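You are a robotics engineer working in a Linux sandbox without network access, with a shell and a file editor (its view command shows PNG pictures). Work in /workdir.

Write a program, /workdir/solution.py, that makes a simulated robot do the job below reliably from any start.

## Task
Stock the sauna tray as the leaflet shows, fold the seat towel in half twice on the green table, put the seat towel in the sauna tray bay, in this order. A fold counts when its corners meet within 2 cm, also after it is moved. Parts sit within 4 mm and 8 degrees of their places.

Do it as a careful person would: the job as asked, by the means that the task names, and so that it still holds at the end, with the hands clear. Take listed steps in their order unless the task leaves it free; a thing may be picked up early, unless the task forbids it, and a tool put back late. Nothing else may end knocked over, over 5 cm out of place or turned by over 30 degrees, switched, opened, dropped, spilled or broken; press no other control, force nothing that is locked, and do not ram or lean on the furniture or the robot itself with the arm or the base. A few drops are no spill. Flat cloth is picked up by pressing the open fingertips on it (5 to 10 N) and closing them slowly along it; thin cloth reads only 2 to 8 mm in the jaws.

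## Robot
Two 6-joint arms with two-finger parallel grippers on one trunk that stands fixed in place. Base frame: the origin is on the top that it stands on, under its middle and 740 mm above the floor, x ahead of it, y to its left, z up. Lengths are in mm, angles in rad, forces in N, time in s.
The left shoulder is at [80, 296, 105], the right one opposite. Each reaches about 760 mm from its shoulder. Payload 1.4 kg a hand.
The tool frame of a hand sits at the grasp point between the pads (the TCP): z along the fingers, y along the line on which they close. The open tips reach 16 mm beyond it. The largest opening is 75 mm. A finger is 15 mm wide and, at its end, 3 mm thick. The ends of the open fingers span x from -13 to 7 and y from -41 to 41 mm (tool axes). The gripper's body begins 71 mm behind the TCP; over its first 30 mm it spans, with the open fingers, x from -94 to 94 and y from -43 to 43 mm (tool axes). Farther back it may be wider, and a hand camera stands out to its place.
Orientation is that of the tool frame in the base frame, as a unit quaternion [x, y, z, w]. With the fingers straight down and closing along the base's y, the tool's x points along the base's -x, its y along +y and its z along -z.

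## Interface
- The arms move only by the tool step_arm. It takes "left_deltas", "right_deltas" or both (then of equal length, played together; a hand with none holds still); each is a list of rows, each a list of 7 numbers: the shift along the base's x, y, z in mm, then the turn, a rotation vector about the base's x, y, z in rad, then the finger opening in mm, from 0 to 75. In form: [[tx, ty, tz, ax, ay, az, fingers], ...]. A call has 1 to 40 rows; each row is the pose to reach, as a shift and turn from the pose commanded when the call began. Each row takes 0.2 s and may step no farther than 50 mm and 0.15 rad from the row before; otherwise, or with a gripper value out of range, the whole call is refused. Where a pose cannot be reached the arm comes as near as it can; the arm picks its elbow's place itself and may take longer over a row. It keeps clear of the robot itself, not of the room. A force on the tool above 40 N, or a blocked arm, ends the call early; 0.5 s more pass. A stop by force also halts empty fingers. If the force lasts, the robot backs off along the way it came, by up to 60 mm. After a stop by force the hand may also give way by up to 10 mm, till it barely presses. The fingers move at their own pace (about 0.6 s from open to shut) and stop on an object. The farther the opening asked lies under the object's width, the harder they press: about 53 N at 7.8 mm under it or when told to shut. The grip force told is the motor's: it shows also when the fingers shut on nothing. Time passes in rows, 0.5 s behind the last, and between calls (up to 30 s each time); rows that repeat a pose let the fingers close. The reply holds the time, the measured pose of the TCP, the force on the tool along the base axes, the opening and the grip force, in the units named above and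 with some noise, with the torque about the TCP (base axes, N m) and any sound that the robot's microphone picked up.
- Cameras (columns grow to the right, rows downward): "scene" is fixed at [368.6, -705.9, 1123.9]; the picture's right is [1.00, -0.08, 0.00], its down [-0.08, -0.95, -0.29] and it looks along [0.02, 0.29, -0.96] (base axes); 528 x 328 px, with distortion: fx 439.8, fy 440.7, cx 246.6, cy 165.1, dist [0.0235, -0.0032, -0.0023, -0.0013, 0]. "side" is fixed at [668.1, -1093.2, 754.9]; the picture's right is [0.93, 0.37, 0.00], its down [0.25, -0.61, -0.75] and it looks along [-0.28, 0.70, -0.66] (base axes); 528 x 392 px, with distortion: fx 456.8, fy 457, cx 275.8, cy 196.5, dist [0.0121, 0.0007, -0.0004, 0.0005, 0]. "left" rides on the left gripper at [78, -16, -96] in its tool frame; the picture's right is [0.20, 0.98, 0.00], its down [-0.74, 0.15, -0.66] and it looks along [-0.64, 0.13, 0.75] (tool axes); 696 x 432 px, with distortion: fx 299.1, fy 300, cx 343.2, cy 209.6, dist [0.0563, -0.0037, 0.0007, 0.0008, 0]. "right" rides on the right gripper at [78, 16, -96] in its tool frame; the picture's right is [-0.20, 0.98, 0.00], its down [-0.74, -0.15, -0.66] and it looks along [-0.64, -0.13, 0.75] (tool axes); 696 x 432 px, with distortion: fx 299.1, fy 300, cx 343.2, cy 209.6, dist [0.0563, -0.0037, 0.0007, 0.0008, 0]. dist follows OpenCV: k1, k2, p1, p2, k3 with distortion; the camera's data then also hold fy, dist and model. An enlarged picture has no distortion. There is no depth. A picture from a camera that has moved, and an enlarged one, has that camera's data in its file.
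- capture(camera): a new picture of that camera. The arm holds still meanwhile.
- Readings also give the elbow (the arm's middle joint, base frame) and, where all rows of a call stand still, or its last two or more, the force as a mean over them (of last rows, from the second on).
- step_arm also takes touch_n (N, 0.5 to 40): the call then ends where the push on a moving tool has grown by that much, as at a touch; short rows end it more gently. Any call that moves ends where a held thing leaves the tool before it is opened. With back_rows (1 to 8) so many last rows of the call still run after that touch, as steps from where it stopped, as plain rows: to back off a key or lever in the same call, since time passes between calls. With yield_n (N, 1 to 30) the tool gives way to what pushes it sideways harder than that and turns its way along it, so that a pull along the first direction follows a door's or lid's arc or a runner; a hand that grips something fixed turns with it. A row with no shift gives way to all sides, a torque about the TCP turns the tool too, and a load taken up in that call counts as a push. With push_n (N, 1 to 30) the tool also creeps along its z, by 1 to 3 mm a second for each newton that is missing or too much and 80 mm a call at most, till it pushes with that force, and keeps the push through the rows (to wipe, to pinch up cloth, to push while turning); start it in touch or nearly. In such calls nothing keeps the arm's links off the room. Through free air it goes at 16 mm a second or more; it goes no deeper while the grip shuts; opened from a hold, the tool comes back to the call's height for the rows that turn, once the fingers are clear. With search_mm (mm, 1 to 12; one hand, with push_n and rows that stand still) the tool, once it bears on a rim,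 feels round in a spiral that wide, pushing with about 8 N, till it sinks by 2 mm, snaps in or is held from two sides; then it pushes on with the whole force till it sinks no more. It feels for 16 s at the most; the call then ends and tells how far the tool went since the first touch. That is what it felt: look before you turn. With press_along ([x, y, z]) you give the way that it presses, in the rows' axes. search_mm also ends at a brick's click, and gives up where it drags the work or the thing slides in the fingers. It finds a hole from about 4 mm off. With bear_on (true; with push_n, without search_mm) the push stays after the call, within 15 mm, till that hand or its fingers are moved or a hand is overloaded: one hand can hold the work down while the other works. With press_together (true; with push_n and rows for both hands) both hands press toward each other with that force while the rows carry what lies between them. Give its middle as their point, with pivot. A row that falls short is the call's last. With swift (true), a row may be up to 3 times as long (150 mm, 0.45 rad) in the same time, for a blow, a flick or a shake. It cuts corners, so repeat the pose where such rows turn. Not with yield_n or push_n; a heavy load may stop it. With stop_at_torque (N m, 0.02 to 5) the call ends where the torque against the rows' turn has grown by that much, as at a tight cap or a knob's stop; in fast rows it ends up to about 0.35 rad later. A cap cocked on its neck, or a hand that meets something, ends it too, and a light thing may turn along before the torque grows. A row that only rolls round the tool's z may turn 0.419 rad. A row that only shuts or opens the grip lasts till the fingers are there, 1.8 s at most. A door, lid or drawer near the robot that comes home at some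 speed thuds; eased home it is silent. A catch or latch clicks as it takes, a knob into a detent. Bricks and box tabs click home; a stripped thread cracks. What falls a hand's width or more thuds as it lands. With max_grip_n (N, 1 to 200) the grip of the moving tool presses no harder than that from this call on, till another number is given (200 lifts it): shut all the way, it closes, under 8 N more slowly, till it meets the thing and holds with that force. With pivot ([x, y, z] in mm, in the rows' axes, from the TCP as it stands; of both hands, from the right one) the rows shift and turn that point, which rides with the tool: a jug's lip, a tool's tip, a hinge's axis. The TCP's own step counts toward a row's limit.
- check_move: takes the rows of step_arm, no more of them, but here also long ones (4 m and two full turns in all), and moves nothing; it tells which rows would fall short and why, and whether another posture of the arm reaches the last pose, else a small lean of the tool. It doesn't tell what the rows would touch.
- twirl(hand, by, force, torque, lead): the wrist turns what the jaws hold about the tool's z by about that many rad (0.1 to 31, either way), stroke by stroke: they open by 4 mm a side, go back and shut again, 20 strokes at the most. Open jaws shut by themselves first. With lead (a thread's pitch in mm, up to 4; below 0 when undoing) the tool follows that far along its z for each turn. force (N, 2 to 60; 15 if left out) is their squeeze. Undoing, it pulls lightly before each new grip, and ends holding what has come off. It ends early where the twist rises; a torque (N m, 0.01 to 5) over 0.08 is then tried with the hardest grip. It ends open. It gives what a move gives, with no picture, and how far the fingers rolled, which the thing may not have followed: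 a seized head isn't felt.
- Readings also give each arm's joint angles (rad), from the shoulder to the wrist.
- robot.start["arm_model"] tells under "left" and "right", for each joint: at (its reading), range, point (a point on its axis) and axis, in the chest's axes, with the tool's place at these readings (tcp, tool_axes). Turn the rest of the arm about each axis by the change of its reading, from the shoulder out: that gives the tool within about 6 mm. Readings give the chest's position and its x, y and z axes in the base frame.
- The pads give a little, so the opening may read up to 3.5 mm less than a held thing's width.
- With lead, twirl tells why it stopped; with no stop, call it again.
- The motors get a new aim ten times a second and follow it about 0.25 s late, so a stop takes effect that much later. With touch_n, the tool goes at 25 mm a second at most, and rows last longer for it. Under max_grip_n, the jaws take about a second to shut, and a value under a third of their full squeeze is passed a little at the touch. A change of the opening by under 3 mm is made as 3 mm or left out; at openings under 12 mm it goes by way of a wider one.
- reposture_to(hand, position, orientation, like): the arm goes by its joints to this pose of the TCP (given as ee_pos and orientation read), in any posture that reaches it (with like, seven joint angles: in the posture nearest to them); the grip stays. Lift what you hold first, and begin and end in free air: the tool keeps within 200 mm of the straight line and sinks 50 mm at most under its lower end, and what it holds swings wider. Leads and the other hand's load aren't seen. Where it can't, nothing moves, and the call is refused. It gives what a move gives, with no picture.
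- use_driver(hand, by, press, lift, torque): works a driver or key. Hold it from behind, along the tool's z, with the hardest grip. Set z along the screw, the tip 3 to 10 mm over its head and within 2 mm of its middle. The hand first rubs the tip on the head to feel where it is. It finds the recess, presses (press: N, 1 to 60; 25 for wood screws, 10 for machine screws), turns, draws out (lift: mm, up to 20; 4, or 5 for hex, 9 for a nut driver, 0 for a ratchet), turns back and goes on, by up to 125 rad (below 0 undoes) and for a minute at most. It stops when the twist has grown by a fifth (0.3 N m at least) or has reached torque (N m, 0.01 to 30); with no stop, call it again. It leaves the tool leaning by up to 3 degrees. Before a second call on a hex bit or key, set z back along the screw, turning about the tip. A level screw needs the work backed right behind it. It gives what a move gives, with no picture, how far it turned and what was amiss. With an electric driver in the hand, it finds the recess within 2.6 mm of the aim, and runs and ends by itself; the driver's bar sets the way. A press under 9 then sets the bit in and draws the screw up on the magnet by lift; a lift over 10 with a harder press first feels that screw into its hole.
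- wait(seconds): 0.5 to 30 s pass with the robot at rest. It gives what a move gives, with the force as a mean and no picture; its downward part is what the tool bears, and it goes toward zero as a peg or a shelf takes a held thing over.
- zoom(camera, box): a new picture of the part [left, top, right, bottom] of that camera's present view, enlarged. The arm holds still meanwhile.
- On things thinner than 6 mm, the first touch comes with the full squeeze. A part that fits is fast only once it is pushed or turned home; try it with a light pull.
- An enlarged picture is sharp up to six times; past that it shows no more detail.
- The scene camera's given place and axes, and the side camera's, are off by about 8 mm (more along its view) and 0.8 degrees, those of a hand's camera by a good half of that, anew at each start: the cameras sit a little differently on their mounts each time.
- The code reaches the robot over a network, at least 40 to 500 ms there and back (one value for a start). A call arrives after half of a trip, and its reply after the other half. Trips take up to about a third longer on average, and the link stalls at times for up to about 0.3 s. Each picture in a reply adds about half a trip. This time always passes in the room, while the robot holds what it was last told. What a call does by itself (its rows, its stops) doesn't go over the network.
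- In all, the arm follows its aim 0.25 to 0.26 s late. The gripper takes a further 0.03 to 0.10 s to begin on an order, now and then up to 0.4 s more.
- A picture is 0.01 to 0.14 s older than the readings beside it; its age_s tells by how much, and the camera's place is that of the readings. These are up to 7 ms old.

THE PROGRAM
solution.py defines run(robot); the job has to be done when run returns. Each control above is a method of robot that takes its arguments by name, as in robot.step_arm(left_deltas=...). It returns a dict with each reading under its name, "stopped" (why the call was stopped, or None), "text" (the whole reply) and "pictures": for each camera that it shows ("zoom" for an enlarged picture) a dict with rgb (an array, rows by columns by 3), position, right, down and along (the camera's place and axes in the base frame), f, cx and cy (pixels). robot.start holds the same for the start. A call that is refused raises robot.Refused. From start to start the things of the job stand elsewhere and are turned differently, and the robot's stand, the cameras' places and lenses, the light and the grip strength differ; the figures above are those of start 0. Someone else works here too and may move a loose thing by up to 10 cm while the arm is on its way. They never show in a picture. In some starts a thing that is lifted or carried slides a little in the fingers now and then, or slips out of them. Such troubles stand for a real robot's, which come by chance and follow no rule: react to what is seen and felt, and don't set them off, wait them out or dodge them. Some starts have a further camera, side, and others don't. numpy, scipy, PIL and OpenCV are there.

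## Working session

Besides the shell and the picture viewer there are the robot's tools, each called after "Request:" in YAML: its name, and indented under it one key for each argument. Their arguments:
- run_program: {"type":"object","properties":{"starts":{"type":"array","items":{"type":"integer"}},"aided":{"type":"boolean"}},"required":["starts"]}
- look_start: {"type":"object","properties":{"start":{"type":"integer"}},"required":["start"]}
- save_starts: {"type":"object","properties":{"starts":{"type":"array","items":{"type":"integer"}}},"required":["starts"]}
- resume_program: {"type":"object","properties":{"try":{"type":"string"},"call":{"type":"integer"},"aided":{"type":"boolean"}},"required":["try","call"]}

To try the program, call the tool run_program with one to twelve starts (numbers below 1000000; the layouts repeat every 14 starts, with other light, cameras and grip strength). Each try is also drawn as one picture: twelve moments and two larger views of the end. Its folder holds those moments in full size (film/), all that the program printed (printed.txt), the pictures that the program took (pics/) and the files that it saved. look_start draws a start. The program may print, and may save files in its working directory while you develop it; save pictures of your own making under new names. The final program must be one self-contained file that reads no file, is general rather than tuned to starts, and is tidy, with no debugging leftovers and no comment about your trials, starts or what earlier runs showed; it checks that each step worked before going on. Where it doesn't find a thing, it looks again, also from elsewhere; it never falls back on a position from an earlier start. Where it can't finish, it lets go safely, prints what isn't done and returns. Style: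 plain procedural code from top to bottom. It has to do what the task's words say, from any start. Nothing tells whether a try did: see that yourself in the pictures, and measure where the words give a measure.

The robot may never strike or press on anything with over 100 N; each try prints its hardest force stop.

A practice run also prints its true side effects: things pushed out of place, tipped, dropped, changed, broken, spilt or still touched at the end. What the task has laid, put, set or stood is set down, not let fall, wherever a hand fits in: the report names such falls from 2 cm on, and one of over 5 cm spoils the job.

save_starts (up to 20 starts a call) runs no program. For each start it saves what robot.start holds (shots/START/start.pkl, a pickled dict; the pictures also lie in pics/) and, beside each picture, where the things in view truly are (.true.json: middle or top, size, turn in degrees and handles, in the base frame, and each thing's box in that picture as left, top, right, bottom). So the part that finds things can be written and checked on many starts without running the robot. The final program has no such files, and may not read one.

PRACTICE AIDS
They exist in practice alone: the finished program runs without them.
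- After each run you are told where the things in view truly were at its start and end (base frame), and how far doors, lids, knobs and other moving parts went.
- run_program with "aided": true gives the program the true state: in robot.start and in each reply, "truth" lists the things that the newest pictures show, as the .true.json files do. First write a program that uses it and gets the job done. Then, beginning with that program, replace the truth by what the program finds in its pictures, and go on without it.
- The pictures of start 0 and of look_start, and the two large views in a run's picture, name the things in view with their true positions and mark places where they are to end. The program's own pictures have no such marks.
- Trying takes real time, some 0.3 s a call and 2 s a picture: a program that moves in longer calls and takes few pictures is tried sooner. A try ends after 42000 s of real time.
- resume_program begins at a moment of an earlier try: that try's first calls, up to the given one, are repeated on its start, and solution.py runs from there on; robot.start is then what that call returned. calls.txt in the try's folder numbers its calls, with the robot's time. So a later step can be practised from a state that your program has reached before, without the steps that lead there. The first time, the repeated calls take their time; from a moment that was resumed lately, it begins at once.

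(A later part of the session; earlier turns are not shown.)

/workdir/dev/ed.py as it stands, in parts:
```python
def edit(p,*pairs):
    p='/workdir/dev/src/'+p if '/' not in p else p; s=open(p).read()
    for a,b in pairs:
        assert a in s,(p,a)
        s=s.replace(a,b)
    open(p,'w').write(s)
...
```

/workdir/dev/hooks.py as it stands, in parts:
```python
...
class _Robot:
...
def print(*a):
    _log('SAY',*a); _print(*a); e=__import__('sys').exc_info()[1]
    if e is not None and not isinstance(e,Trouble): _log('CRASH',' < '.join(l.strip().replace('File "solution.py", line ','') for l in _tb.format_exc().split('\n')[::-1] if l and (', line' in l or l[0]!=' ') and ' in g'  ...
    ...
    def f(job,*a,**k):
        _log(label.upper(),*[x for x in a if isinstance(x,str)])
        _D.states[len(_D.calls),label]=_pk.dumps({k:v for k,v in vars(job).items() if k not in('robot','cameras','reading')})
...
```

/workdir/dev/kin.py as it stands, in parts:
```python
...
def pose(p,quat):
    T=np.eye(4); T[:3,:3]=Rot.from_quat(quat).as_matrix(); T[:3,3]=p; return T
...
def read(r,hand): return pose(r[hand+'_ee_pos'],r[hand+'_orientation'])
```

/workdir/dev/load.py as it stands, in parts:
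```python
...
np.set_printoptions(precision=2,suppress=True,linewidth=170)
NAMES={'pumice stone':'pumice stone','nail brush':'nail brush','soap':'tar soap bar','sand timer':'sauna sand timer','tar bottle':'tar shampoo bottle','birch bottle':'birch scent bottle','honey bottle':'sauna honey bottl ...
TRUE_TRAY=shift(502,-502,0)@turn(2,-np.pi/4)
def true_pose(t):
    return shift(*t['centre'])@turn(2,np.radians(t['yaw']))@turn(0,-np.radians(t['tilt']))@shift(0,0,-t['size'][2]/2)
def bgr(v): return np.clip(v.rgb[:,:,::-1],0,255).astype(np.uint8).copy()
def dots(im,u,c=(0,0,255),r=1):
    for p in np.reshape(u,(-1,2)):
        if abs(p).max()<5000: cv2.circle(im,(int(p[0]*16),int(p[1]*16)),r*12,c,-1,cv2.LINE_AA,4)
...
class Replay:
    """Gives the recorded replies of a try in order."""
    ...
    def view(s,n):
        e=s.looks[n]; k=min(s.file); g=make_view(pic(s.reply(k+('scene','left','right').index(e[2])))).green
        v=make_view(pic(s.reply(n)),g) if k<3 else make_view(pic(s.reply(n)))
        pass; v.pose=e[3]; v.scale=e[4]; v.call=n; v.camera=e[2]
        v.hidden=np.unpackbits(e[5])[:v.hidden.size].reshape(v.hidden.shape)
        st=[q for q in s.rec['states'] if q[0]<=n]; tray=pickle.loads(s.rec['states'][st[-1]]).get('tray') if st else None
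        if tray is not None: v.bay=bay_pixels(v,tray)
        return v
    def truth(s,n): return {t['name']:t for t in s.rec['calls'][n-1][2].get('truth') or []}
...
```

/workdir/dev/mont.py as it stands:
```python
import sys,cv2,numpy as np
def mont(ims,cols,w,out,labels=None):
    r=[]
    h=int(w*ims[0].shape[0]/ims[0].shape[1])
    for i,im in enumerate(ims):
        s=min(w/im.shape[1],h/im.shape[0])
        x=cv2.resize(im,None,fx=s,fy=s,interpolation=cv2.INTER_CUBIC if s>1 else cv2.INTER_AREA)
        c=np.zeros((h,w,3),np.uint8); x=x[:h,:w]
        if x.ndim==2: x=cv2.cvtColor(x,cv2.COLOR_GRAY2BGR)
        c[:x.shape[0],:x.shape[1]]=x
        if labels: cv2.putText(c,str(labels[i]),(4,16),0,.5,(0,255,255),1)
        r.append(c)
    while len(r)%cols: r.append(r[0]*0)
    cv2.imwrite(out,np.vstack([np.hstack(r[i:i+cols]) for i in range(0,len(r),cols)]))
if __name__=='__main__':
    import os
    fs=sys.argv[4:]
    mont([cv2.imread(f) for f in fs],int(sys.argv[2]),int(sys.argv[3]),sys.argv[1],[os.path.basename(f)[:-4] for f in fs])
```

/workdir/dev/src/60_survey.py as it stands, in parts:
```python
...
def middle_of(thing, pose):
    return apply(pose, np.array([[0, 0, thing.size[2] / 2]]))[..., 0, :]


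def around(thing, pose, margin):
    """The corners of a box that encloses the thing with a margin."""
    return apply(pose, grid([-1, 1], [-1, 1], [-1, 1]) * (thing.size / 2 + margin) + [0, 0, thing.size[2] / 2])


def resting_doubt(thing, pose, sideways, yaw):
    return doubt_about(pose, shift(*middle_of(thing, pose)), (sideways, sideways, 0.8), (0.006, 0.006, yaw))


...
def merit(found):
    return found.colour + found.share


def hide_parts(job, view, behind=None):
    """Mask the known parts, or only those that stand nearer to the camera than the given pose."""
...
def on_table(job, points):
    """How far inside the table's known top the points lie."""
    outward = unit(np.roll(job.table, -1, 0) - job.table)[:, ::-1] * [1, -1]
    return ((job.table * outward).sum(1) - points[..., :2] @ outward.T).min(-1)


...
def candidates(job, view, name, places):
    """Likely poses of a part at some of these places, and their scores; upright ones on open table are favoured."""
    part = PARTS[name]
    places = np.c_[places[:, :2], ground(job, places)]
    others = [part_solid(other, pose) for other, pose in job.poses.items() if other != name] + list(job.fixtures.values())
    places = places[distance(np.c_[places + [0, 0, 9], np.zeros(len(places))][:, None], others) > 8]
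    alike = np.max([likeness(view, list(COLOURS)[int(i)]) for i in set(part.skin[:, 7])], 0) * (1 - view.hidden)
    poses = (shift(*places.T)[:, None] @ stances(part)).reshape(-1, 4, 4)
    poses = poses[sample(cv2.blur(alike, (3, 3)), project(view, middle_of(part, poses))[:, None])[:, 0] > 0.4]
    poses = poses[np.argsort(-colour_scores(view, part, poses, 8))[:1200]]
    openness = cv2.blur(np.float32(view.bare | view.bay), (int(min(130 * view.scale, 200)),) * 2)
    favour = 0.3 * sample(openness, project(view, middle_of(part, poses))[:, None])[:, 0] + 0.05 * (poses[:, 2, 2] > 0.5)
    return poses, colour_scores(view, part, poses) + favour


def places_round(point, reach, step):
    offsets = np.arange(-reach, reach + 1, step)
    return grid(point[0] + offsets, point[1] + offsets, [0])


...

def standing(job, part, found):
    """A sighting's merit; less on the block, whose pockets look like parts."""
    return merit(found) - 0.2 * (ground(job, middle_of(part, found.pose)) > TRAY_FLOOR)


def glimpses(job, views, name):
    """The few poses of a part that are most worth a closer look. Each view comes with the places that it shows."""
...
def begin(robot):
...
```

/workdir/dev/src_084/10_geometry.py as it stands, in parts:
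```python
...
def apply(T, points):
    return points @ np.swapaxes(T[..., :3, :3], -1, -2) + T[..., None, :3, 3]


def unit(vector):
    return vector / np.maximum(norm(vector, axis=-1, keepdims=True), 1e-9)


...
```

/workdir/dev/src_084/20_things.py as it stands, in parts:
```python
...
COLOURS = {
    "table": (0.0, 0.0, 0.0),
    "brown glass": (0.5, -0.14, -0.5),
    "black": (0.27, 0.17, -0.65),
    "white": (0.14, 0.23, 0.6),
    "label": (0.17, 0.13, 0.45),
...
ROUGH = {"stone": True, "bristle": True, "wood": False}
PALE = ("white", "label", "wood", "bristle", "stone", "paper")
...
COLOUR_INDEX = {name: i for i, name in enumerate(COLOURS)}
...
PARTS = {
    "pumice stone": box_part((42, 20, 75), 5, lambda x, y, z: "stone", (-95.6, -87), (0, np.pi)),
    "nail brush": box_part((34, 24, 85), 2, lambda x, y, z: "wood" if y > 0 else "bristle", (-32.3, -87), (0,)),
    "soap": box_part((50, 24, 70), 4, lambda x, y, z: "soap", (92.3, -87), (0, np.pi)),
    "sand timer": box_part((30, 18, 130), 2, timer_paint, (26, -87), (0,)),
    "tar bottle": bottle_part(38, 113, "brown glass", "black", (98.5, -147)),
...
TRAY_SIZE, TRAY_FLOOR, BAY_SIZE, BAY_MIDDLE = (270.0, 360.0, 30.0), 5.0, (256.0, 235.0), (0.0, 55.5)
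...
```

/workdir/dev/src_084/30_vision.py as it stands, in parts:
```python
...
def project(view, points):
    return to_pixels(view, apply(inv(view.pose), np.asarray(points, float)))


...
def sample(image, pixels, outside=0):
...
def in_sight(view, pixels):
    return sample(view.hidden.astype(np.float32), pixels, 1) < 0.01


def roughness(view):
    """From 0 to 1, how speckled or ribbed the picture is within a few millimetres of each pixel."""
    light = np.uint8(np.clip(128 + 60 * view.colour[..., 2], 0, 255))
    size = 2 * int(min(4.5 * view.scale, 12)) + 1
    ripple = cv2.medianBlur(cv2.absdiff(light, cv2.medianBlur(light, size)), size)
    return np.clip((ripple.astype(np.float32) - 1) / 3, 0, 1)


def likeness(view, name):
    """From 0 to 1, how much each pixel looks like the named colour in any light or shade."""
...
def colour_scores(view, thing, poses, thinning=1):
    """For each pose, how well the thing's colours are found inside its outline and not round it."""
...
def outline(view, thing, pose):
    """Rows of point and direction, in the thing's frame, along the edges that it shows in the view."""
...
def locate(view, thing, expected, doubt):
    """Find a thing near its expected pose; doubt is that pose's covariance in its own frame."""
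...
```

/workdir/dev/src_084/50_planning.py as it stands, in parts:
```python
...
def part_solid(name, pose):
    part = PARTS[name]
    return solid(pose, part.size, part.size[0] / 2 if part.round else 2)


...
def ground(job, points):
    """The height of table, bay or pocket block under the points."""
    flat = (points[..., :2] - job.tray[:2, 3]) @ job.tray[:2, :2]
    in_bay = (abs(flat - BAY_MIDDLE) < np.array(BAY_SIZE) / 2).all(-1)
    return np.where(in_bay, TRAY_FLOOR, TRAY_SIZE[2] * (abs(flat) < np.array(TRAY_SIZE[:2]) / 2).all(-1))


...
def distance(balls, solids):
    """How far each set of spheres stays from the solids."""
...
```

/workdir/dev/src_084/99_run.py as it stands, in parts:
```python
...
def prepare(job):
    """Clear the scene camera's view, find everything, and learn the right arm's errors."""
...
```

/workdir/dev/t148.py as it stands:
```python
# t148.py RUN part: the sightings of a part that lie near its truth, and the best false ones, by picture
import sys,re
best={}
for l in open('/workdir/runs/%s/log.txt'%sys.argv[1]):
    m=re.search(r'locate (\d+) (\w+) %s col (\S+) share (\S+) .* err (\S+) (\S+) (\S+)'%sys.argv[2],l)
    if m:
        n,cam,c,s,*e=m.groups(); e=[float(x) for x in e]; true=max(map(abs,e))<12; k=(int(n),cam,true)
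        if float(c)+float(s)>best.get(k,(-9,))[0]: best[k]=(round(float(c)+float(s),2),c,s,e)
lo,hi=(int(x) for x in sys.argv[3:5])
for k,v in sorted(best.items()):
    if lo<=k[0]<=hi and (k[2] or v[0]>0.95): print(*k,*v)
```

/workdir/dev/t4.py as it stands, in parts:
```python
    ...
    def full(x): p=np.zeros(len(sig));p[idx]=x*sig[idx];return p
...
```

View /workdir/tmp/m.png

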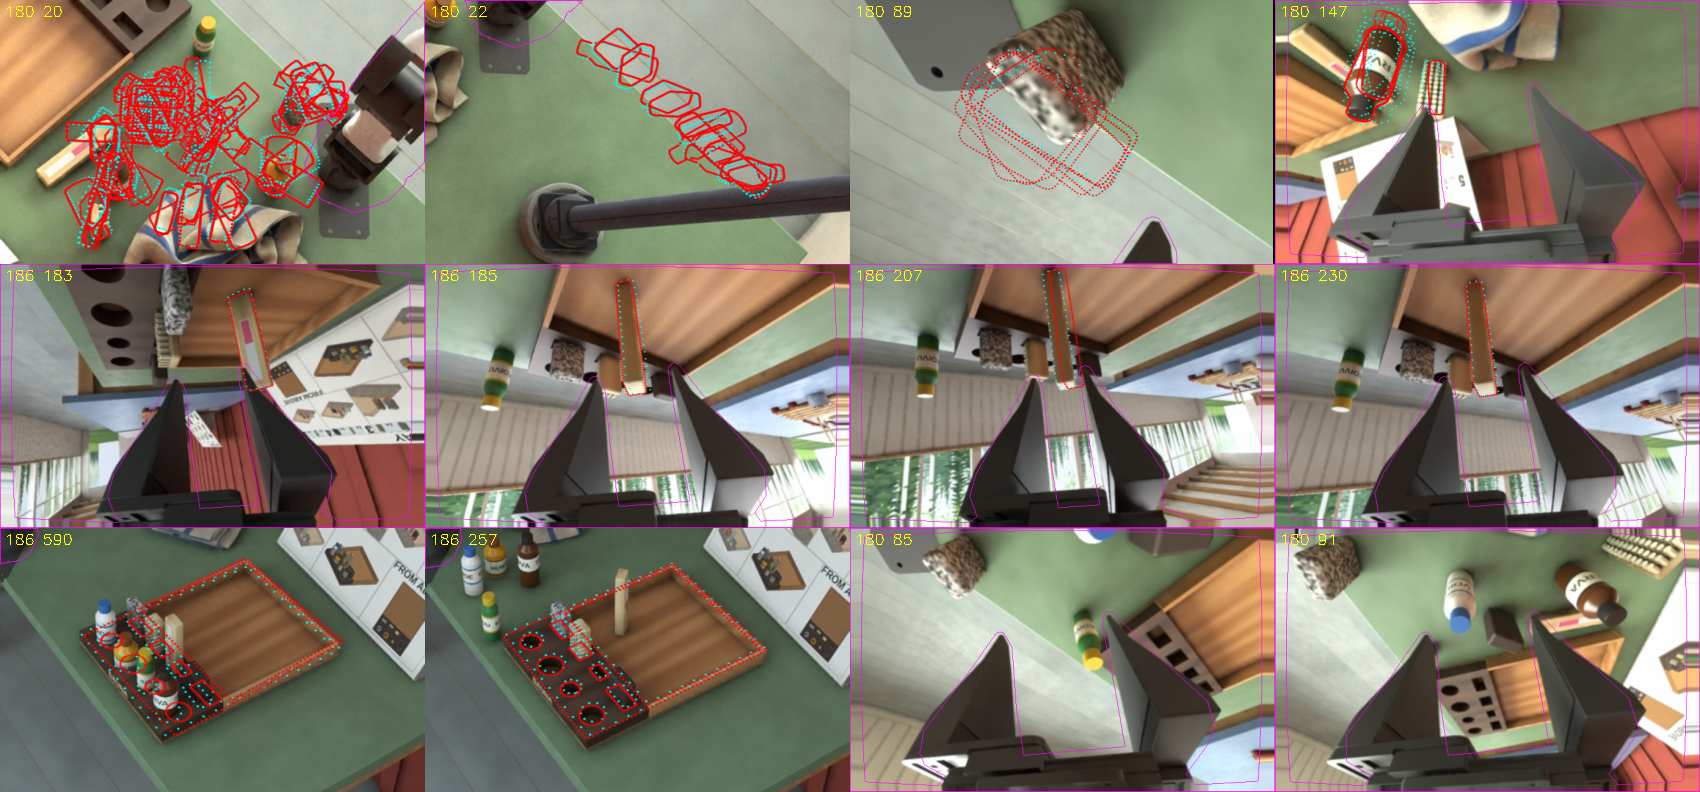

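```bash
cd /workdir && python - <<'EOF'
exec(open('/workdir/dev/load.py').read())
R=Replay('084_start180')
tr={}
for k in range(1,60): tr.update(R.truth(k))
for n in (40,58,85,147,200,329,440,590):
    job=R.job(n); print(n,{k[:5]:int(norm(middle_of(PARTS[k],p)-tr[NAMES[k]]['centre'])) for k,p in job.poses.items()}, on_table(job,np.array([128,-384.])).round())
job=R.job(85); print({k:middle_of(PARTS[k],p).round() for k,p in job.poses.items() if k=='soap'})
EOF
python dev/t148.py 084_start180 "soap" 0 330 | head -30; sed -n 5,47p dev/src/30_vision.py; sed -n 96,149p dev/src/30_vision.py; grep -n "^COLOURS" -A26 dev/src/20_things.py | cut -d- -f2-
```

```text
40 {'lotio': 8, 'honey': 8, 'birch': 8, 'tar b': 9, 'sand ': 9, 'soap': 9, 'nail ': 10} 40.0
58 {'lotio': 2, 'honey': 3, 'birch': 2, 'tar b': 3, 'sand ': 3, 'soap': 3, 'nail ': 4} 41.0
85 {'lotio': 2, 'honey': 3, 'birch': 2, 'tar b': 3, 'sand ': 3, 'soap': 3, 'nail ': 4} 41.0
147 {'lotio': 2, 'honey': 3, 'birch': 2, 'tar b': 2, 'sand ': 3, 'soap': 3, 'nail ': 4, 'pumic': 352} 41.0
200 {'lotio': 2, 'honey': 3, 'birch': 2, 'tar b': 2, 'sand ': 3, 'soap': 3, 'nail ': 4} 41.0
329 {'lotio': 2, 'honey': 3, 'birch': 2, 'tar b': 2, 'sand ': 3, 'soap': 3, 'nail ': 4, 'pumic': 352} 41.0
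440 {'lotio': 2, 'honey': 3, 'birch': 2, 'tar b': 2, 'sand ': 3, 'soap': 3, 'nail ': 2} 41.0
590 {'lotio': 2, 'honey': 3, 'birch': 2, 'tar b': 3, 'sand ': 3, 'soap': 3, 'nail ': 1, 'pumic': 344} 41.0
{'soap': array([ 338., -366.,   35.])}
18 scene False 1.14 0.61 0.53 [338.1, 310.6, -10.0]
19 scene False 1.15 0.65 0.50 [-1.1, -143.8, 20.0]
20 scene False 1.03 0.49 0.54 [-191.3, -12.6, -0.0]
20 scene True 1.54 0.75 0.79 [9.0, -4.8, -0.0]
21 scene False 1.01 0.62 0.39 [-2.1, 295.0, 0.0]
34 scene True 1.49 0.76 0.73 [8.8, -4.2, -0.1]
69 scene True 1.54 0.76 0.78 [3.7, -0.6, -0.2]
161 scene True 1.54 0.76 0.78 [3.7, -0.6, -0.2]
297 scene True 1.53 0.76 0.77 [3.7, -0.6, -0.2]
def patches(mask, size):
    """The mask's separate patches that are at least so many pixels wide, numbered from 1."""
    return cv2.connectedComponents(cv2.morphologyEx(np.uint8(mask), cv2.MORPH_OPEN, np.ones((size, size))), connectivity=4)[1]


def bare_table(rgb, colour):
    """The pixels of the table: its green, and the glare or shade into which that fades without an edge."""
    red, blue, light = cv2.split(colour)
    shade = np.minimum(light, 0)
    green = (red + blue < 0.24 - 0.08 * shade) & (red < 0.12 - 0.08 * shade) & (rgb[..., 0] < 240)
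    slopes = np.gradient(cv2.GaussianBlur(colour * np.float32([2, 2, 1]), (0, 0), 1.2), axis=(0, 1))
    labels = patches(norm(np.dstack(slopes), axis=2) < 0.03, 5)
    share = np.bincount(labels.ravel(), green.ravel()) / np.bincount(labels.ravel())
    return green | (labels > 0) & (share[labels] > 0.4)


def make_view(picture, green=None):
    """A picture without distortion, with its lens, its given pose and its colours relative to the table's.

    The table's colour is looked for near the given green, or else among the greenest of the picture's dull greens.
    """
    lens = np.array([[picture["f"], 0, picture["cx"]], [0, picture.get("fy", picture["f"]), picture["cy"]], [0, 0, 1]])
    rgb, hidden = picture["rgb"].astype(np.float32), np.zeros(picture["rgb"].shape[:2], np.uint8)
    if "dist" in picture:
        maps = cv2.initUndistortRectifyMap(lens, np.array(picture["dist"], float), None, lens, hidden.shape[::-1], cv2.CV_32FC1)
        rgb = cv2.remap(rgb, *maps, cv2.INTER_LINEAR, borderMode=cv2.BORDER_REPLICATE)
        hidden = cv2.remap(hidden, *maps, cv2.INTER_NEAREST, borderValue=1)
    rgb = cv2.GaussianBlur(rgb, (0, 0), 0.7)
    pose = shift(*picture["position"])
    pose[:3, :3] = Rotation.from_matrix(np.array([picture["right"], picture["down"], picture["along"]]).T).as_matrix()
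    log = np.log(rgb + 8)
    colour = np.dstack([log[..., 0] - log[..., 1], log[..., 2] - log[..., 1], log.mean(2)])
    samples = colour[::3, ::3]
    if green is None:
        green = np.quantile(samples[(norm(samples[..., :2] - [-0.1, -0.28], axis=2) < 0.18) & (samples[..., 2] > 3.6)], 0.1, axis=0)
    for reach in (0.13, 0.13, 0.08):
        table = (norm(samples[..., :2] - green[:2], axis=2) < reach) & (samples[..., 2] > 3.6)
        green = np.median(samples[table], 0) if table.mean() > 0.02 else np.float32(green)
    return SimpleNamespace(rgb=rgb, lens=lens, pose=pose, green=green, colour=colour - green, size=np.array(rgb.shape[1::-1]),
                           hidden=hidden, bare=bare_table(rgb, colour - green), bay=hidden < 0, floor=-np.inf, likeness={},
                           scale=lens[0, 0] / (abs(pose[2, 3]) + 100))


def roughness(view):
    """From 0 to 1, how speckled or ribbed the picture is within a few millimetres of each pixel."""
    light = np.uint8(np.clip(128 + 60 * view.colour[..., 2], 0, 255))
    size = 2 * int(min(4.5 * view.scale, 12)) + 1
    ripple = cv2.medianBlur(cv2.absdiff(light, cv2.medianBlur(light, size)), size)
    return np.clip((ripple.astype(np.float32) - 1) / 3, 0, 1)


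def likeness(view, name):
    """From 0 to 1, how much each pixel looks like the named colour in any light or shade."""
    if name not in view.likeness:
        target = np.array(COLOURS[name], np.float32)
        spread = 0.07 + 0.22 * norm(target[:2] - GREY)
        off = (view.colour - target) / np.float32([spread, spread, 0.5])
        off[..., 2] *= np.where((off[..., 2] < 0) & (target[2] > 0.2), 0.7, 1)
        if norm(target[:2] - GREY) < 0.2:
            off[..., 0] *= np.where(off[..., 0] > 0, 0.5, 1)
        view.likeness[name] = 1 / (1 + ((off ** 2).sum(2) / 3) ** 2)
        if name in ROUGH and view.scale > 0.9:
            view.likeness[name] *= 1 - 0.6 * abs(roughness(view) - ROUGH[name])
        if name in PALE:
            view.likeness[name] = np.maximum(view.likeness[name], np.float32(0.7) * (view.rgb[..., :2].min(2) > 243))
        if name != "tray":
            view.likeness[name][view.bay] *= 0.3
    return view.likeness[name]


def colour_scores(view, thing, poses, thinning=1):
    """For each pose, how well the thing's colours are found inside its outline and not round it."""
    if not 0 < len(poses) <= 200:
        blocks = [colour_scores(view, thing, poses[i:i + 200], thinning) for i in range(0, len(poses), 200)]
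        return np.concatenate([np.zeros(0), *blocks])
    skin = thing.skin[np.random.default_rng(0).permutation(len(thing.skin))[::thinning]]
    colours = skin[:, 7].astype(int)
    maps = {i: likeness(view, list(COLOURS)[i]) for i in set(colours)}
    local = inv(view.pose) @ poses
    points = apply(local, skin[:, :3])
    pixels = to_pixels(view, points)
    normals = skin[:, 3:6] @ np.swapaxes(local[:, :3, :3], 1, 2)
    facing = np.maximum(-(normals * unit(points)).sum(-1), 0) * skin[:, 6]
    seen = facing * in_sight(view, pixels)
    areas = np.array([(0.4 * facing + 0.6 * seen)[:, colours == i].sum(1) + 1 for i in maps])
    matches = np.array([(sample(maps[i], pixels[:, colours == i]) * seen[:, colours == i]).sum(1) for i in maps])
    inside = (matches / areas ** 0.6).sum(0) / (areas ** 0.4).sum(0)

    outward = rings([(1, 0)], 12)[:, :2]
    extreme = np.take_along_axis(pixels, (pixels @ outward.T).argmax(1)[..., None], 1)
    margin = np.sqrt(thinning ** 0.5 * skin[:, 6].mean()) * view.lens[0, 0] / np.maximum(points[:, :1, 2:], 20)
    ring = extreme + margin * outward
    ring = np.hstack([ring + share * (np.roll(ring, 1, 1) - ring) for share in (0, 0.25, 0.5, 0.75)])
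    same = np.max(list(maps.values()), 0) * (1 - view.hidden) * np.float32(1 - 0.7 * view.bare)
    return inside - 0.6 * sample(same, ring, 0.2).mean(1)


6:COLOURS = {
    "table": (0.0, 0.0, 0.0),
    "brown glass": (0.5, -0.14, -0.5),
    "black": (0.27, 0.17, -0.65),
    "white": (0.14, 0.23, 0.6),
    "label": (0.17, 0.13, 0.45),
    "blue": (-0.29, 0.67, 0.1),
    "green": (-0.31, -0.33, -0.2),
    "yellow": (0.32, -0.84, 0.17),
    "orange": (0.5, -0.74, -0.16),
    "brown cap": (0.59, -0.23, -0.25),
    "soap": (0.32, 0.09, -0.72),
    "wood": (0.26, -0.04, 0.48),
    "bristle": (0.2, 0.03, 0.22),
    "pink": (0.82, 0.42, 0.33),
    "stone": (0.16, 0.19, 0.14),
    "insert": (0.35, 0.1, -0.38),
    "tray": (0.49, -0.16, 0.05),
    "paper": (0.15, 0.22, 0.7),
    "wall": (0.82, 0.09, -0.3),
}
ROUGH = {"stone": True, "bristle": True, "wood": False}
PALE = ("white", "label", "wood", "bristle", "stone", "paper")
GREY = np.array([0.15, 0.22], np.float32)
COLOUR_INDEX = {name: i for i, name in enumerate(COLOURS)}
```

```bash
cd /workdir && cat > dev/t149.py <<'EOF'
exec(open('/workdir/dev/load.py').read())
R=Replay('084_start180'); tr={}
for k in range(1,60): tr.update(R.truth(k))
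P=true_pose(tr['pumice stone']); part=PARTS['pumice stone']; ims=[];labs=[]
for n in (20,24,85,86,89,92):
    job=R.job(n); v=hide_parts(job,R.view(n),P); f=locate(v,part,P,resting_doubt(part,P,3,0.12))
    poses,sc=candidates(job,v,'pumice stone',places_round(P[:3,3],80,8)); e=norm(middle_of(part,poses)-middle_of(part,P),axis=1)
    u=project(v,apply(f.pose,part.skin[:,:3])); c=sample(v.colour,u[:,None])[:,0]
    print(n,'scale %.2f'%v.scale,'true col %.2f'%colour_scores(v,part,P[None])[0],'located %.2f %.2f'%(f.colour,f.share),'cand near %.2f far %.2f'%(sc[e<10].max(initial=-1),sc[e>=10].max()),'colour',np.median(c,0))
    lo=np.clip(u.min(0)-60,0,None).astype(int); hi=(u.max(0)+60).astype(int); im=bgr(v); dots(im,project(v,apply(f.pose,outline(v,part,f.pose)[:,:3])))
    ims+=[cv2.resize(im[lo[1]:hi[1],lo[0]:hi[0]],(280,280)),cv2.resize(np.uint8(255*np.dstack([likeness(v,'stone')]*2+[v.hidden]))[lo[1]:hi[1],lo[0]:hi[0]],(280,280))]; labs+=[str(n),'']
mont(ims,6,280,'/workdir/tmp/m.png',labs)
EOF
python dev/t149.py; grep -n "pumice" -B1 -A2 dev/src/20_things.py
```

```text
20 scale 0.88 true col 0.19 located 0.30 0.69 cand near -1.00 far 0.69 colour [ 0.21  0.04 -0.21]
24 scale 1.89 true col 0.27 located 0.33 0.43 cand near 0.54 far 0.57 colour [ 0.2   0.03 -0.08]
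85 scale 0.88 true col 0.11 located 0.21 0.29 cand near -1.00 far 0.73 colour [ 0.28  0.08 -0.33]
86 scale 2.45 true col 0.21 located 0.25 0.33 cand near -1.00 far 0.41 colour [ 0.29  0.05 -0.34]
89 scale 2.32 true col 0.19 located 0.24 0.40 cand near -1.00 far 0.36 colour [ 0.29  0.02 -0.44]
92 scale 2.22 true col 0.21 located 0.26 0.50 cand near -1.00 far 0.39 colour [ 0.27  0.04 -0.19]
94-PARTS = {
95:    "pumice stone": box_part((42, 20, 75), 5, lambda x, y, z: "stone", (-95.6, -87), (0, np.pi)),
96-    "nail brush": box_part((34, 24, 85), 2, lambda x, y, z: "wood" if y > 0 else "bristle", (-32.3, -87), (0,)),
97-    "soap": box_part((50, 24, 70), 4, lambda x, y, z: "soap", (92.3, -87), (0, np.pi)),
```

View /workdir/tmp/m.png

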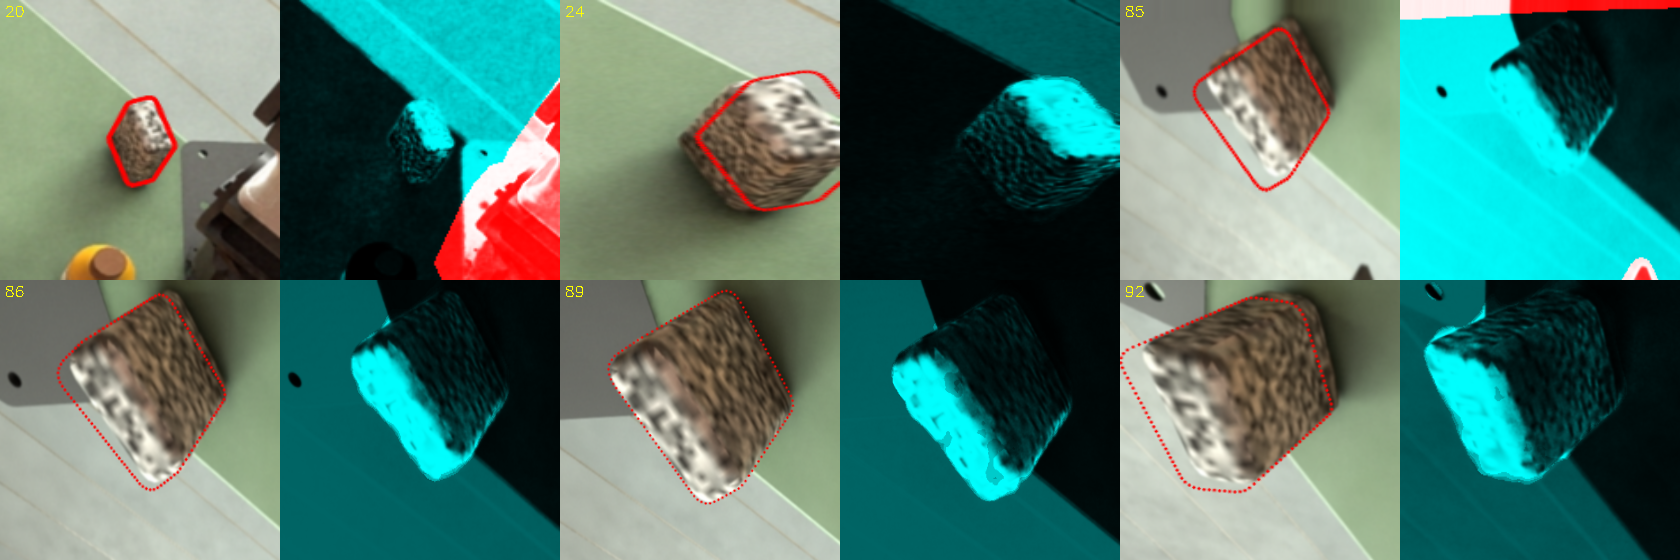

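```bash
cd /workdir && grep -n "locate" dev/hooks.py | cut -c1-260; cat > dev/t150.py <<'EOF'
# the best true and best false sighting of each part in each picture, with the views' crops, for tuning likeness
exec(open('/workdir/dev/load.py').read())
S=[]; k=int(sys.argv[1])
for d in sorted(glob.glob('/workdir/runs/07[07]_*/rec.pkl')+glob.glob('/workdir/runs/08[2-9]_*/rec.pkl'))[k::2]:
    run=d.split('/')[3]
    try: R=Replay(run)
    except Exception: continue
    best={}
    for e in R.rec['events']:
        if e[0]=='locate' and e[4] is not None and e[2] in PARTS:
            f=e[5]; t=R.truth(e[1]).get(NAMES[e[2]]); part=PARTS[e[2]]
            dist=norm(middle_of(part,f.pose)-t['centre']) if t else 999
            kind='true' if dist<13 and abs(np.cos(np.radians(t['tilt']))-f.pose[2,2])<0.3 else 'false' if dist>40 else None
            key=(e[1],e[2],kind)
            if kind and (kind=='true' or merit(f)>0.75) and (key not in best or merit(f)>merit(best[key])): best[key]=f
    for (n,name,kind),f in best.items(): S.append(dict(run=run,n=n,name=name,kind=kind,pose=f.pose,share=f.share,colour=f.colour))
pickle.dump(S,open('/workdir/tmp/sight_%d.pkl'%k,'wb')); print(len(S))
EOF
python - <<'EOF'
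import pickle
exec(open('/workdir/dev/load.py').read())
R=Replay('084_start181'); e=[e for e in R.rec['events'] if e[0]=='locate' and e[4] is not None][30]; print([type(x) for x in e])
EOF
```

```text
42:def _after_locate(r,view,thing,expected,doubt):
46:    _D.events.append(('locate',view.call,n,expected,doubt,r,np.packbits(view.hidden),view.floor))
47:    _log('  locate',view.call,view.camera,n,'col %.2f share %.2f'%(r.colour,r.share),'moved',_f(d[:3]),'|',_f(np.degrees(d[3:])),err)
48:_wrap('look',_after_look); _wrap('locate',_after_locate)
63:    _D.events.append(('locate',view.call,name,tool_now(job,'right')@_D.held,None,SimpleNamespace(pose=pose)))
[<class 'str'>, <class 'int'>, <class 'str'>, <class 'numpy.ndarray'>, <class 'numpy.ndarray'>, <class 'types.SimpleNamespace'>, <class 'numpy.ndarray'>, <class 'float'>]
```

```bash
cd /workdir && (python dev/t150.py 0 & python dev/t150.py 1; wait) && cat > dev/t151.py <<'EOF'
exec(open('/workdir/dev/load.py').read())
k=int(sys.argv[1]); S=pickle.load(open('/workdir/tmp/sight_%d.pkl'%k,'rb')); out=[]; rng=np.random.default_rng(0)
for run in sorted({s['run'] for s in S}):
    R=Replay(run); hid={(e[1],e[2],round(e[5].share,6)):(e[6],e[7]) for e in R.rec['events'] if e[0]=='locate' and e[4] is not None}
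    mine=[]
    for name in ('pumice stone','sand timer','nail brush','soap'):
        t=[s for s in S if s['run']==run and s['name']==name and s['kind']=='true' and s['n'] in R.file]; f=[s for s in S if s['run']==run and s['name']==name and s['kind']=='false' and s['n'] in R.file]
        t.sort(key=lambda s:s['colour']); f.sort(key=lambda s:-s['share']-0.5*s['colour']); mine+=t[:4]+t[4::3][:5]+f[:7]
    last=None
    for s in sorted(mine,key=lambda s:s['n']):
        if last!=s['n']: v=R.view(s['n']); last=s['n']
        h,fl=hid[s['n'],s['name'],round(s['share'],6)]; part=PARTS[s['name']]
        u=project(v,around(part,s['pose'],12)); lo=np.clip(u.min(0)-5,0,v.size-20).astype(int); hi=np.clip(u.max(0)+5,lo+20,v.size).astype(int); c=np.s_[lo[1]:hi[1],lo[0]:hi[0]]
        lens=v.lens.copy(); lens[:2,2]-=lo
        out.append(dict(s,camera=v.camera,rgb=np.uint8(np.clip(v.rgb[c]+0.5,0,255)),green=v.green,lens=lens,vpose=v.pose,scale=v.scale,floor=fl,masks=np.uint8(np.unpackbits(h)[:v.hidden.size].reshape(v.hidden.shape)[c]+2*v.bare[c]+4*v.bay[c])))
pickle.dump(out,open('/workdir/tmp/crops_%d.pkl'%k,'wb')); print(len(out))
EOF
time (python dev/t151.py 0 & python dev/t151.py 1; wait); ls -la tmp/crops*
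```

```text
1351
1755
554
611
-rw-r--r-- 1 agent agent 57472303 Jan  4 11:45 tmp/crops_0.pkl
-rw-r--r-- 1 agent agent 51531840 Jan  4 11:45 tmp/crops_1.pkl
real	0m44.059s
user	1m16.285s
sys	0m4.242s
```

```bash
cd /workdir && cat > dev/t152.py <<'EOF'
exec(open('/workdir/dev/load.py').read())
S=pickle.load(open('/workdir/tmp/crops_0.pkl','rb'))+pickle.load(open('/workdir/tmp/crops_1.pkl','rb'))
def view_of(s):
    rgb=np.float32(s['rgb']); log=np.log(rgb+8); colour=np.dstack([log[...,0]-log[...,1],log[...,2]-log[...,1],log.mean(2)])-s['green']
    return SimpleNamespace(rgb=rgb,lens=s['lens'],pose=s['vpose'],colour=np.float32(colour),size=np.array(rgb.shape[1::-1]),hidden=s['masks']&1,bare=s['masks']&2>0,bay=s['masks']&4>0,floor=s['floor'],likeness={},scale=s['scale'])
if sys.argv[0].endswith('t152.py'):
  im=np.full((420,1600,3),255,np.uint8); print(len({s['run'] for s in S}))
  for j,(name,col) in enumerate((('pumice stone','stone'),('sand timer','wood'))):
    T=np.array(COLOURS[col])
    for s in S:
        if s['name']!=name or s['kind']!='true' or s['share']<0.45: continue
        v=view_of(s); sk=PARTS[name].skin; P=apply(s['pose'],sk[:,:3]); N=sk[:,3:6]@s['pose'][:3,:3].T; u=project(v,P)
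        ok=((unit(v.pose[:3,3]-P)*N).sum(1)>0.4)&in_sight(v,u)&(sk[:,7]==COLOUR_INDEX[col])&(P[:,2]>v.floor)
        for nn in np.unique(np.round(sk[:,3:6]),axis=0):
            m=ok&(sk[:,3:6]@nn>0.95)
            if m.sum()>5:
                c=np.median(sample(v.colour,u[m][:,None])[:,0],0)-T; top=N[m][0,2]>0.7
                for a in (0,1): cv2.circle(im,(int(200+800*j+400*a+400*c[a]),int(150-160*c[2])),2,(0,0,255) if top else (255,0,0),-1)
    for a in (0,1):
        x=200+800*j+400*a
        for g in (-0.2,0,0.2): cv2.line(im,(int(x+400*g),0),(int(x+400*g),420),(180,)*3)
        cv2.putText(im,col+(' red',' blue')[a],(x-190,20),0,0.6,0)
  for g in (0,-0.5,-1,-1.5): cv2.line(im,(0,int(150-160*g)),(1600,int(150-160*g)),(180,)*3)
  cv2.imwrite('/workdir/tmp/m.png',im)
EOF
python dev/t152.py
```

```text
39
```

View /workdir/tmp/m.png

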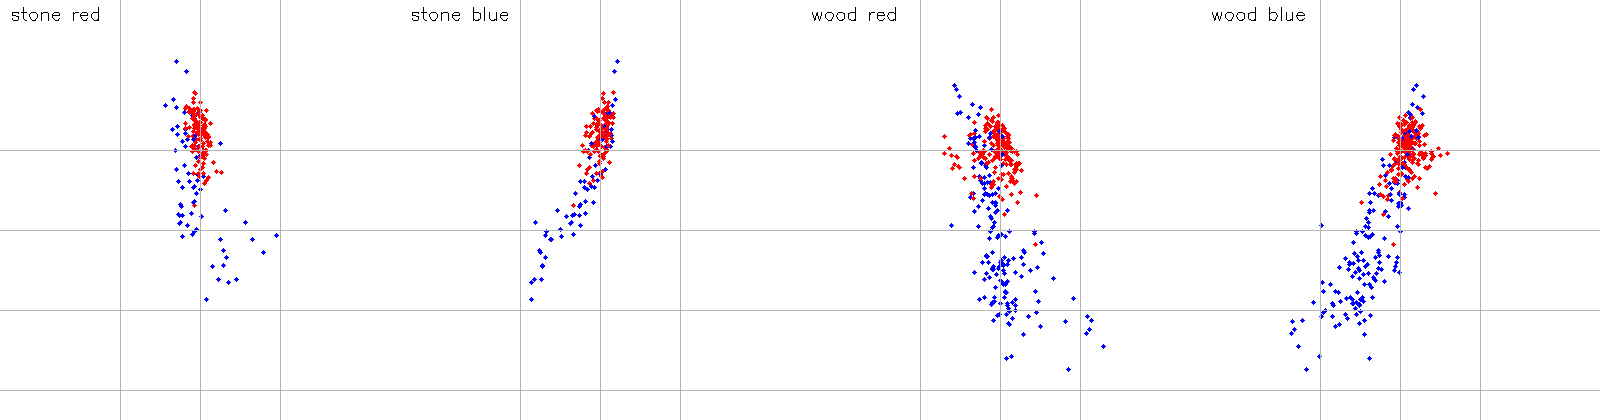

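```bash
cd /workdir/dev && python - <<'EOF'
from ed import *
edit('20_things.py',('''GREY = np.array([0.15, 0.22], np.float32)
''','''GREY = np.array([0.15, 0.22], np.float32)
# How the colour of a pale upright face changes when only the table and the wall light it.
SHADE = np.array([0.09, -0.17, -0.8], np.float32)
'''))
edit('30_vision.py',
('''def likeness(view, name):
    """From 0 to 1, how much each pixel looks like the named colour in any light or shade."""
    if name not in view.likeness:
        target = np.array(COLOURS[name], np.float32)
''','''def shaded_likeness(view, name):
    """The likeness to the named colour on an upright face, which may be turned away from the lamps."""
    if name in PALE and (name, "shaded") not in view.likeness:
        off = (view.colour - np.float32(COLOURS[name]) - SHADE) / np.float32([0.13, 0.09, 0.35])
        alike = 0.75 / (1 + ((off ** 2).sum(2) / 3) ** 2) * ~view.bare * np.float32(1 - 0.7 * view.bay)
        if name in ROUGH and view.scale > 0.9:
            alike *= 1 - 0.8 * abs(roughness(view) - ROUGH[name])
        view.likeness[name, "shaded"] = np.maximum(alike, likeness(view, name))
    return view.likeness.get((name, "shaded"), likeness(view, name))


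def likeness(view, name):
    """From 0 to 1, how much each pixel looks like the named colour in any light."""
    if name not in view.likeness:
        target = np.array(COLOURS[name], np.float32)
'''),
('''    matches = np.array([(sample(maps[i], pixels[:, colours == i]) * seen[:, colours == i]).sum(1) for i in maps])
''','''    upright, matches = poses[:, 2, :3] @ skin[:, 3:6].T < 0.5, []
    for i, lit in maps.items():
        top, side = (sample(alike, pixels[:, colours == i]) for alike in (lit, shaded_likeness(view, list(COLOURS)[i])))
        matches.append((np.where(upright[:, colours == i], side, top) * seen[:, colours == i]).sum(1))
'''))
EOF
cd ..; cat > dev/t153.py <<'EOF'
exec(open('/workdir/dev/t152.py').read())
new=shaded_likeness
for name in ('pumice stone','sand timer','nail brush'):
    for label,f in (('old',lambda v,n:likeness(v,n)),('new',new)):
        shaded_likeness=f; M={'true':[],'false':[]}
        for s in S:
            if s['name']==name: M[s['kind']].append((colour_scores(view_of(s),PARTS[name],s['pose'][None])[0],s['share'],s['scale']))
        t,f=np.array(M['true']),np.array(M['false']); f=f[f[:,2]>1.05]
        print(name,label,'true col',np.percentile(t[:,0],[1,3,10,25,50]),'merit',np.percentile(t[:,:2].sum(1),[3,10,25,50]),'false close',len(f),np.percentile(f[:,:2].sum(1),[50,80,95,100]))
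EOF
python dev/t153.py; python dev/t149.py; sed -n 82,91p dev/src/30_vision.py; grep -n "def survey" -A14 dev/src/60_survey.py
```

```text
pumice stone old true col [0.26 0.32 0.44 0.62 0.74] merit [0.74 1.02 1.23 1.36] false close 14 [1.06 1.27 1.31 1.34]
pumice stone new true col [0.43 0.48 0.59 0.68 0.76] merit [0.92 1.08 1.27 1.39] false close 14 [1.06 1.27 1.31 1.34]
sand timer old true col [0.06 0.17 0.43 0.62 0.79] merit [0.78 1.07 1.37 1.56] false close 44 [0.93 1.02 1.12 1.35]
sand timer new true col [0.23 0.34 0.49 0.63 0.8 ] merit [0.95 1.15 1.38 1.56] false close 44 [0.93 1.02 1.12 1.35]
nail brush old true col [0.23 0.3  0.48 0.58 0.71] merit [0.83 1.03 1.24 1.42] false close 28 [0.9  1.   1.05 1.35]
nail brush new true col [0.26 0.38 0.53 0.63 0.72] merit [0.84 1.07 1.29 1.42] false close 28 [0.9  1.03 1.05 1.35]
20 scale 0.88 true col 0.34 located 0.52 0.69 cand near 0.70 far 0.75 colour [ 0.22  0.04 -0.21]
24 scale 1.89 true col 0.46 located 0.56 0.53 cand near 0.76 far 0.79 colour [ 0.23  0.03 -0.19]
85 scale 0.88 true col 0.41 located 0.45 0.24 cand near -1.00 far 0.73 colour [ 0.3   0.07 -0.32]
86 scale 2.45 true col 0.53 located 0.55 0.37 cand near -1.00 far 0.64 colour [ 0.27  0.04 -0.37]
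89 scale 2.32 true col 0.52 located 0.52 0.42 cand near -1.00 far 0.57 colour [ 0.27  0.02 -0.42]
92 scale 2.22 true col 0.48 located 0.51 0.48 cand near -1.00 far 0.59 colour [ 0.28  0.04 -0.25]
def bay_pixels(view, tray):
    """The pixels that show the bare floor of the tray's bay."""
    floor = SimpleNamespace(pose=view.pose, lens=view.lens, hidden=np.zeros_like(view.hidden))
    hide(floor, apply(tray, grid(*np.outer(BAY_SIZE, [-0.5, 0.5]), [TRAY_FLOOR]) + [*BAY_MIDDLE, 0]))
    wood = (floor.hidden > view.hidden) & (likeness(view, "tray") > 0.4)
    if not wood.any():
        return wood
    return wood & (norm((view.colour - np.median(view.colour[wood], 0)) / [0.16, 0.16, 0.42], axis=2) < 1)


365:def survey(job):
366-    """Find tray, room and parts with the scene camera; the tray then serves to correct that camera's pose."""
367-    job.poses, job.arms["right"].errors = {}, np.zeros(15)
368-    seen = find_tray(job)
369-    job.tray = level(seen)
370-    job.scene_pose = job.tray @ inv(seen) @ job.scene_pose
371-    job.table, job.wall_foot = np.zeros((0, 2)), np.zeros((0, 2))
372-    view = look(job, "scene")
373-    note_room(job, view)
374-    find_leaflet(job, view)
375-    find_parts(job, "scene")
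376-    job.towel = find_towel(job)
377-
378-
379-def begin(robot):
```

```bash
cd /workdir/dev && python - <<'EOF'
from ed import *
edit('60_survey.py',('''    alike = np.max([likeness(view, list(COLOURS)[int(i)])''','''    alike = np.max([shaded_likeness(view, list(COLOURS)[int(i)])'''),
('''def standing(job, part, found):
    """A sighting's merit; less on the block, whose pockets look like parts."""
    return merit(found) - 0.2 * (ground(job, middle_of(part, found.pose)) > TRAY_FLOOR)
''','''def standing(job, part, found):
    """A sighting's merit; less on the block, whose pockets look like parts, and less where it cuts into a known part."""
    skin = np.c_[apply(found.pose, part.skin[:, :3]), np.zeros(len(part.skin))]
    clash = distance(skin, [part_solid(*known) for known in job.poses.items()]) < -5
    return merit(found) - 0.2 * (ground(job, middle_of(part, found.pose)) > TRAY_FLOOR) - 0.2 * clash
'''))
EOF
cd ..; grep -n "def distance" -A12 dev/src/50_planning.py; cat > dev/t154.py <<'EOF'
# replay of the first survey: is the truth among the glimpses, under several variants of the likeness
exec(open('/workdir/dev/load.py').read())
import inspect
src=open('/workdir/dev/src/30_vision.py').read()
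V={'old':src+'\nshaded_likeness=likeness','new':src,'r07':src.replace('view.scale > 0.9','view.scale > 0.7')}
real=glimpses
class Got(BaseException): pass
for d in sorted(glob.glob('/workdir/runs/077_*/rec.pkl')+glob.glob('/workdir/runs/08[2-9]_*/rec.pkl'))[int(sys.argv[1])::2]:
    run=d.split('/')[3]; R=Replay(run); exec(V['old'])
    def glimpses(job,views,name): raise Got(views)
    job=begin(R)
    try: prepare(job)
    except Got as g: views=g.args[0]
    except BaseException as e: print(run,repr(e)); continue
    tr={}
    for k in range(1,R.i): tr.update(R.truth(k))
    line=run[4:]
    for name in ('pumice stone','nail brush','sand timer','lotion bottle'):
        line+=' | '+name[:4]; job.poses={k:true_pose(tr[NAMES[k]]) for k in list(PARTS)[list(PARTS).index(name)+1:] if NAMES[k] in tr}
        for lab,s in V.items():
            exec(s); t=time.time(); G=real(job,views,name); e=[norm(middle_of(PARTS[name],g)-tr[NAMES[name]]['centre']) for g in G] if NAMES[name] in tr else []
            line+=' '+''.join('T' if x<18 else 't' if x<32 else '.' for x in e).ljust(3)
    print(line,flush=True)
EOF
time (python dev/t154.py 0 > tmp/a0.txt & python dev/t154.py 1 > tmp/a1.txt; wait); sort tmp/a0.txt tmp/a1.txt
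```

```text
48:def distance(balls, solids):
49-    """How far each set of spheres stays from the solids."""
50-    centres = balls[..., :3].reshape(-1, 3).astype(np.float32)
51-    nearest = np.full(len(centres), 200, np.float32)
52-    for thing in solids:
53-        x, y, z = abs(thing.inverse[:3, :3] @ centres.T + thing.inverse[:3, 3:]) - thing.half[:, None]
54-        x, y = x + thing.radius, y + thing.radius
55-        flat = np.sqrt(np.maximum(x, 0) ** 2 + np.maximum(y, 0) ** 2) + np.minimum(np.maximum(x, y), 0) - thing.radius
56-        outside = np.sqrt(np.maximum(flat, 0) ** 2 + np.maximum(z, 0) ** 2)
57-        nearest = np.minimum(nearest, outside + np.minimum(np.maximum(flat, z), 0))
58-    return (nearest.reshape(balls.shape[:-1]) - balls[..., 3]).min(-1)
59-
60-
Still running in the background as job /tmp/bash_jobs.1000/e009da1a780c (pid 12289).
```

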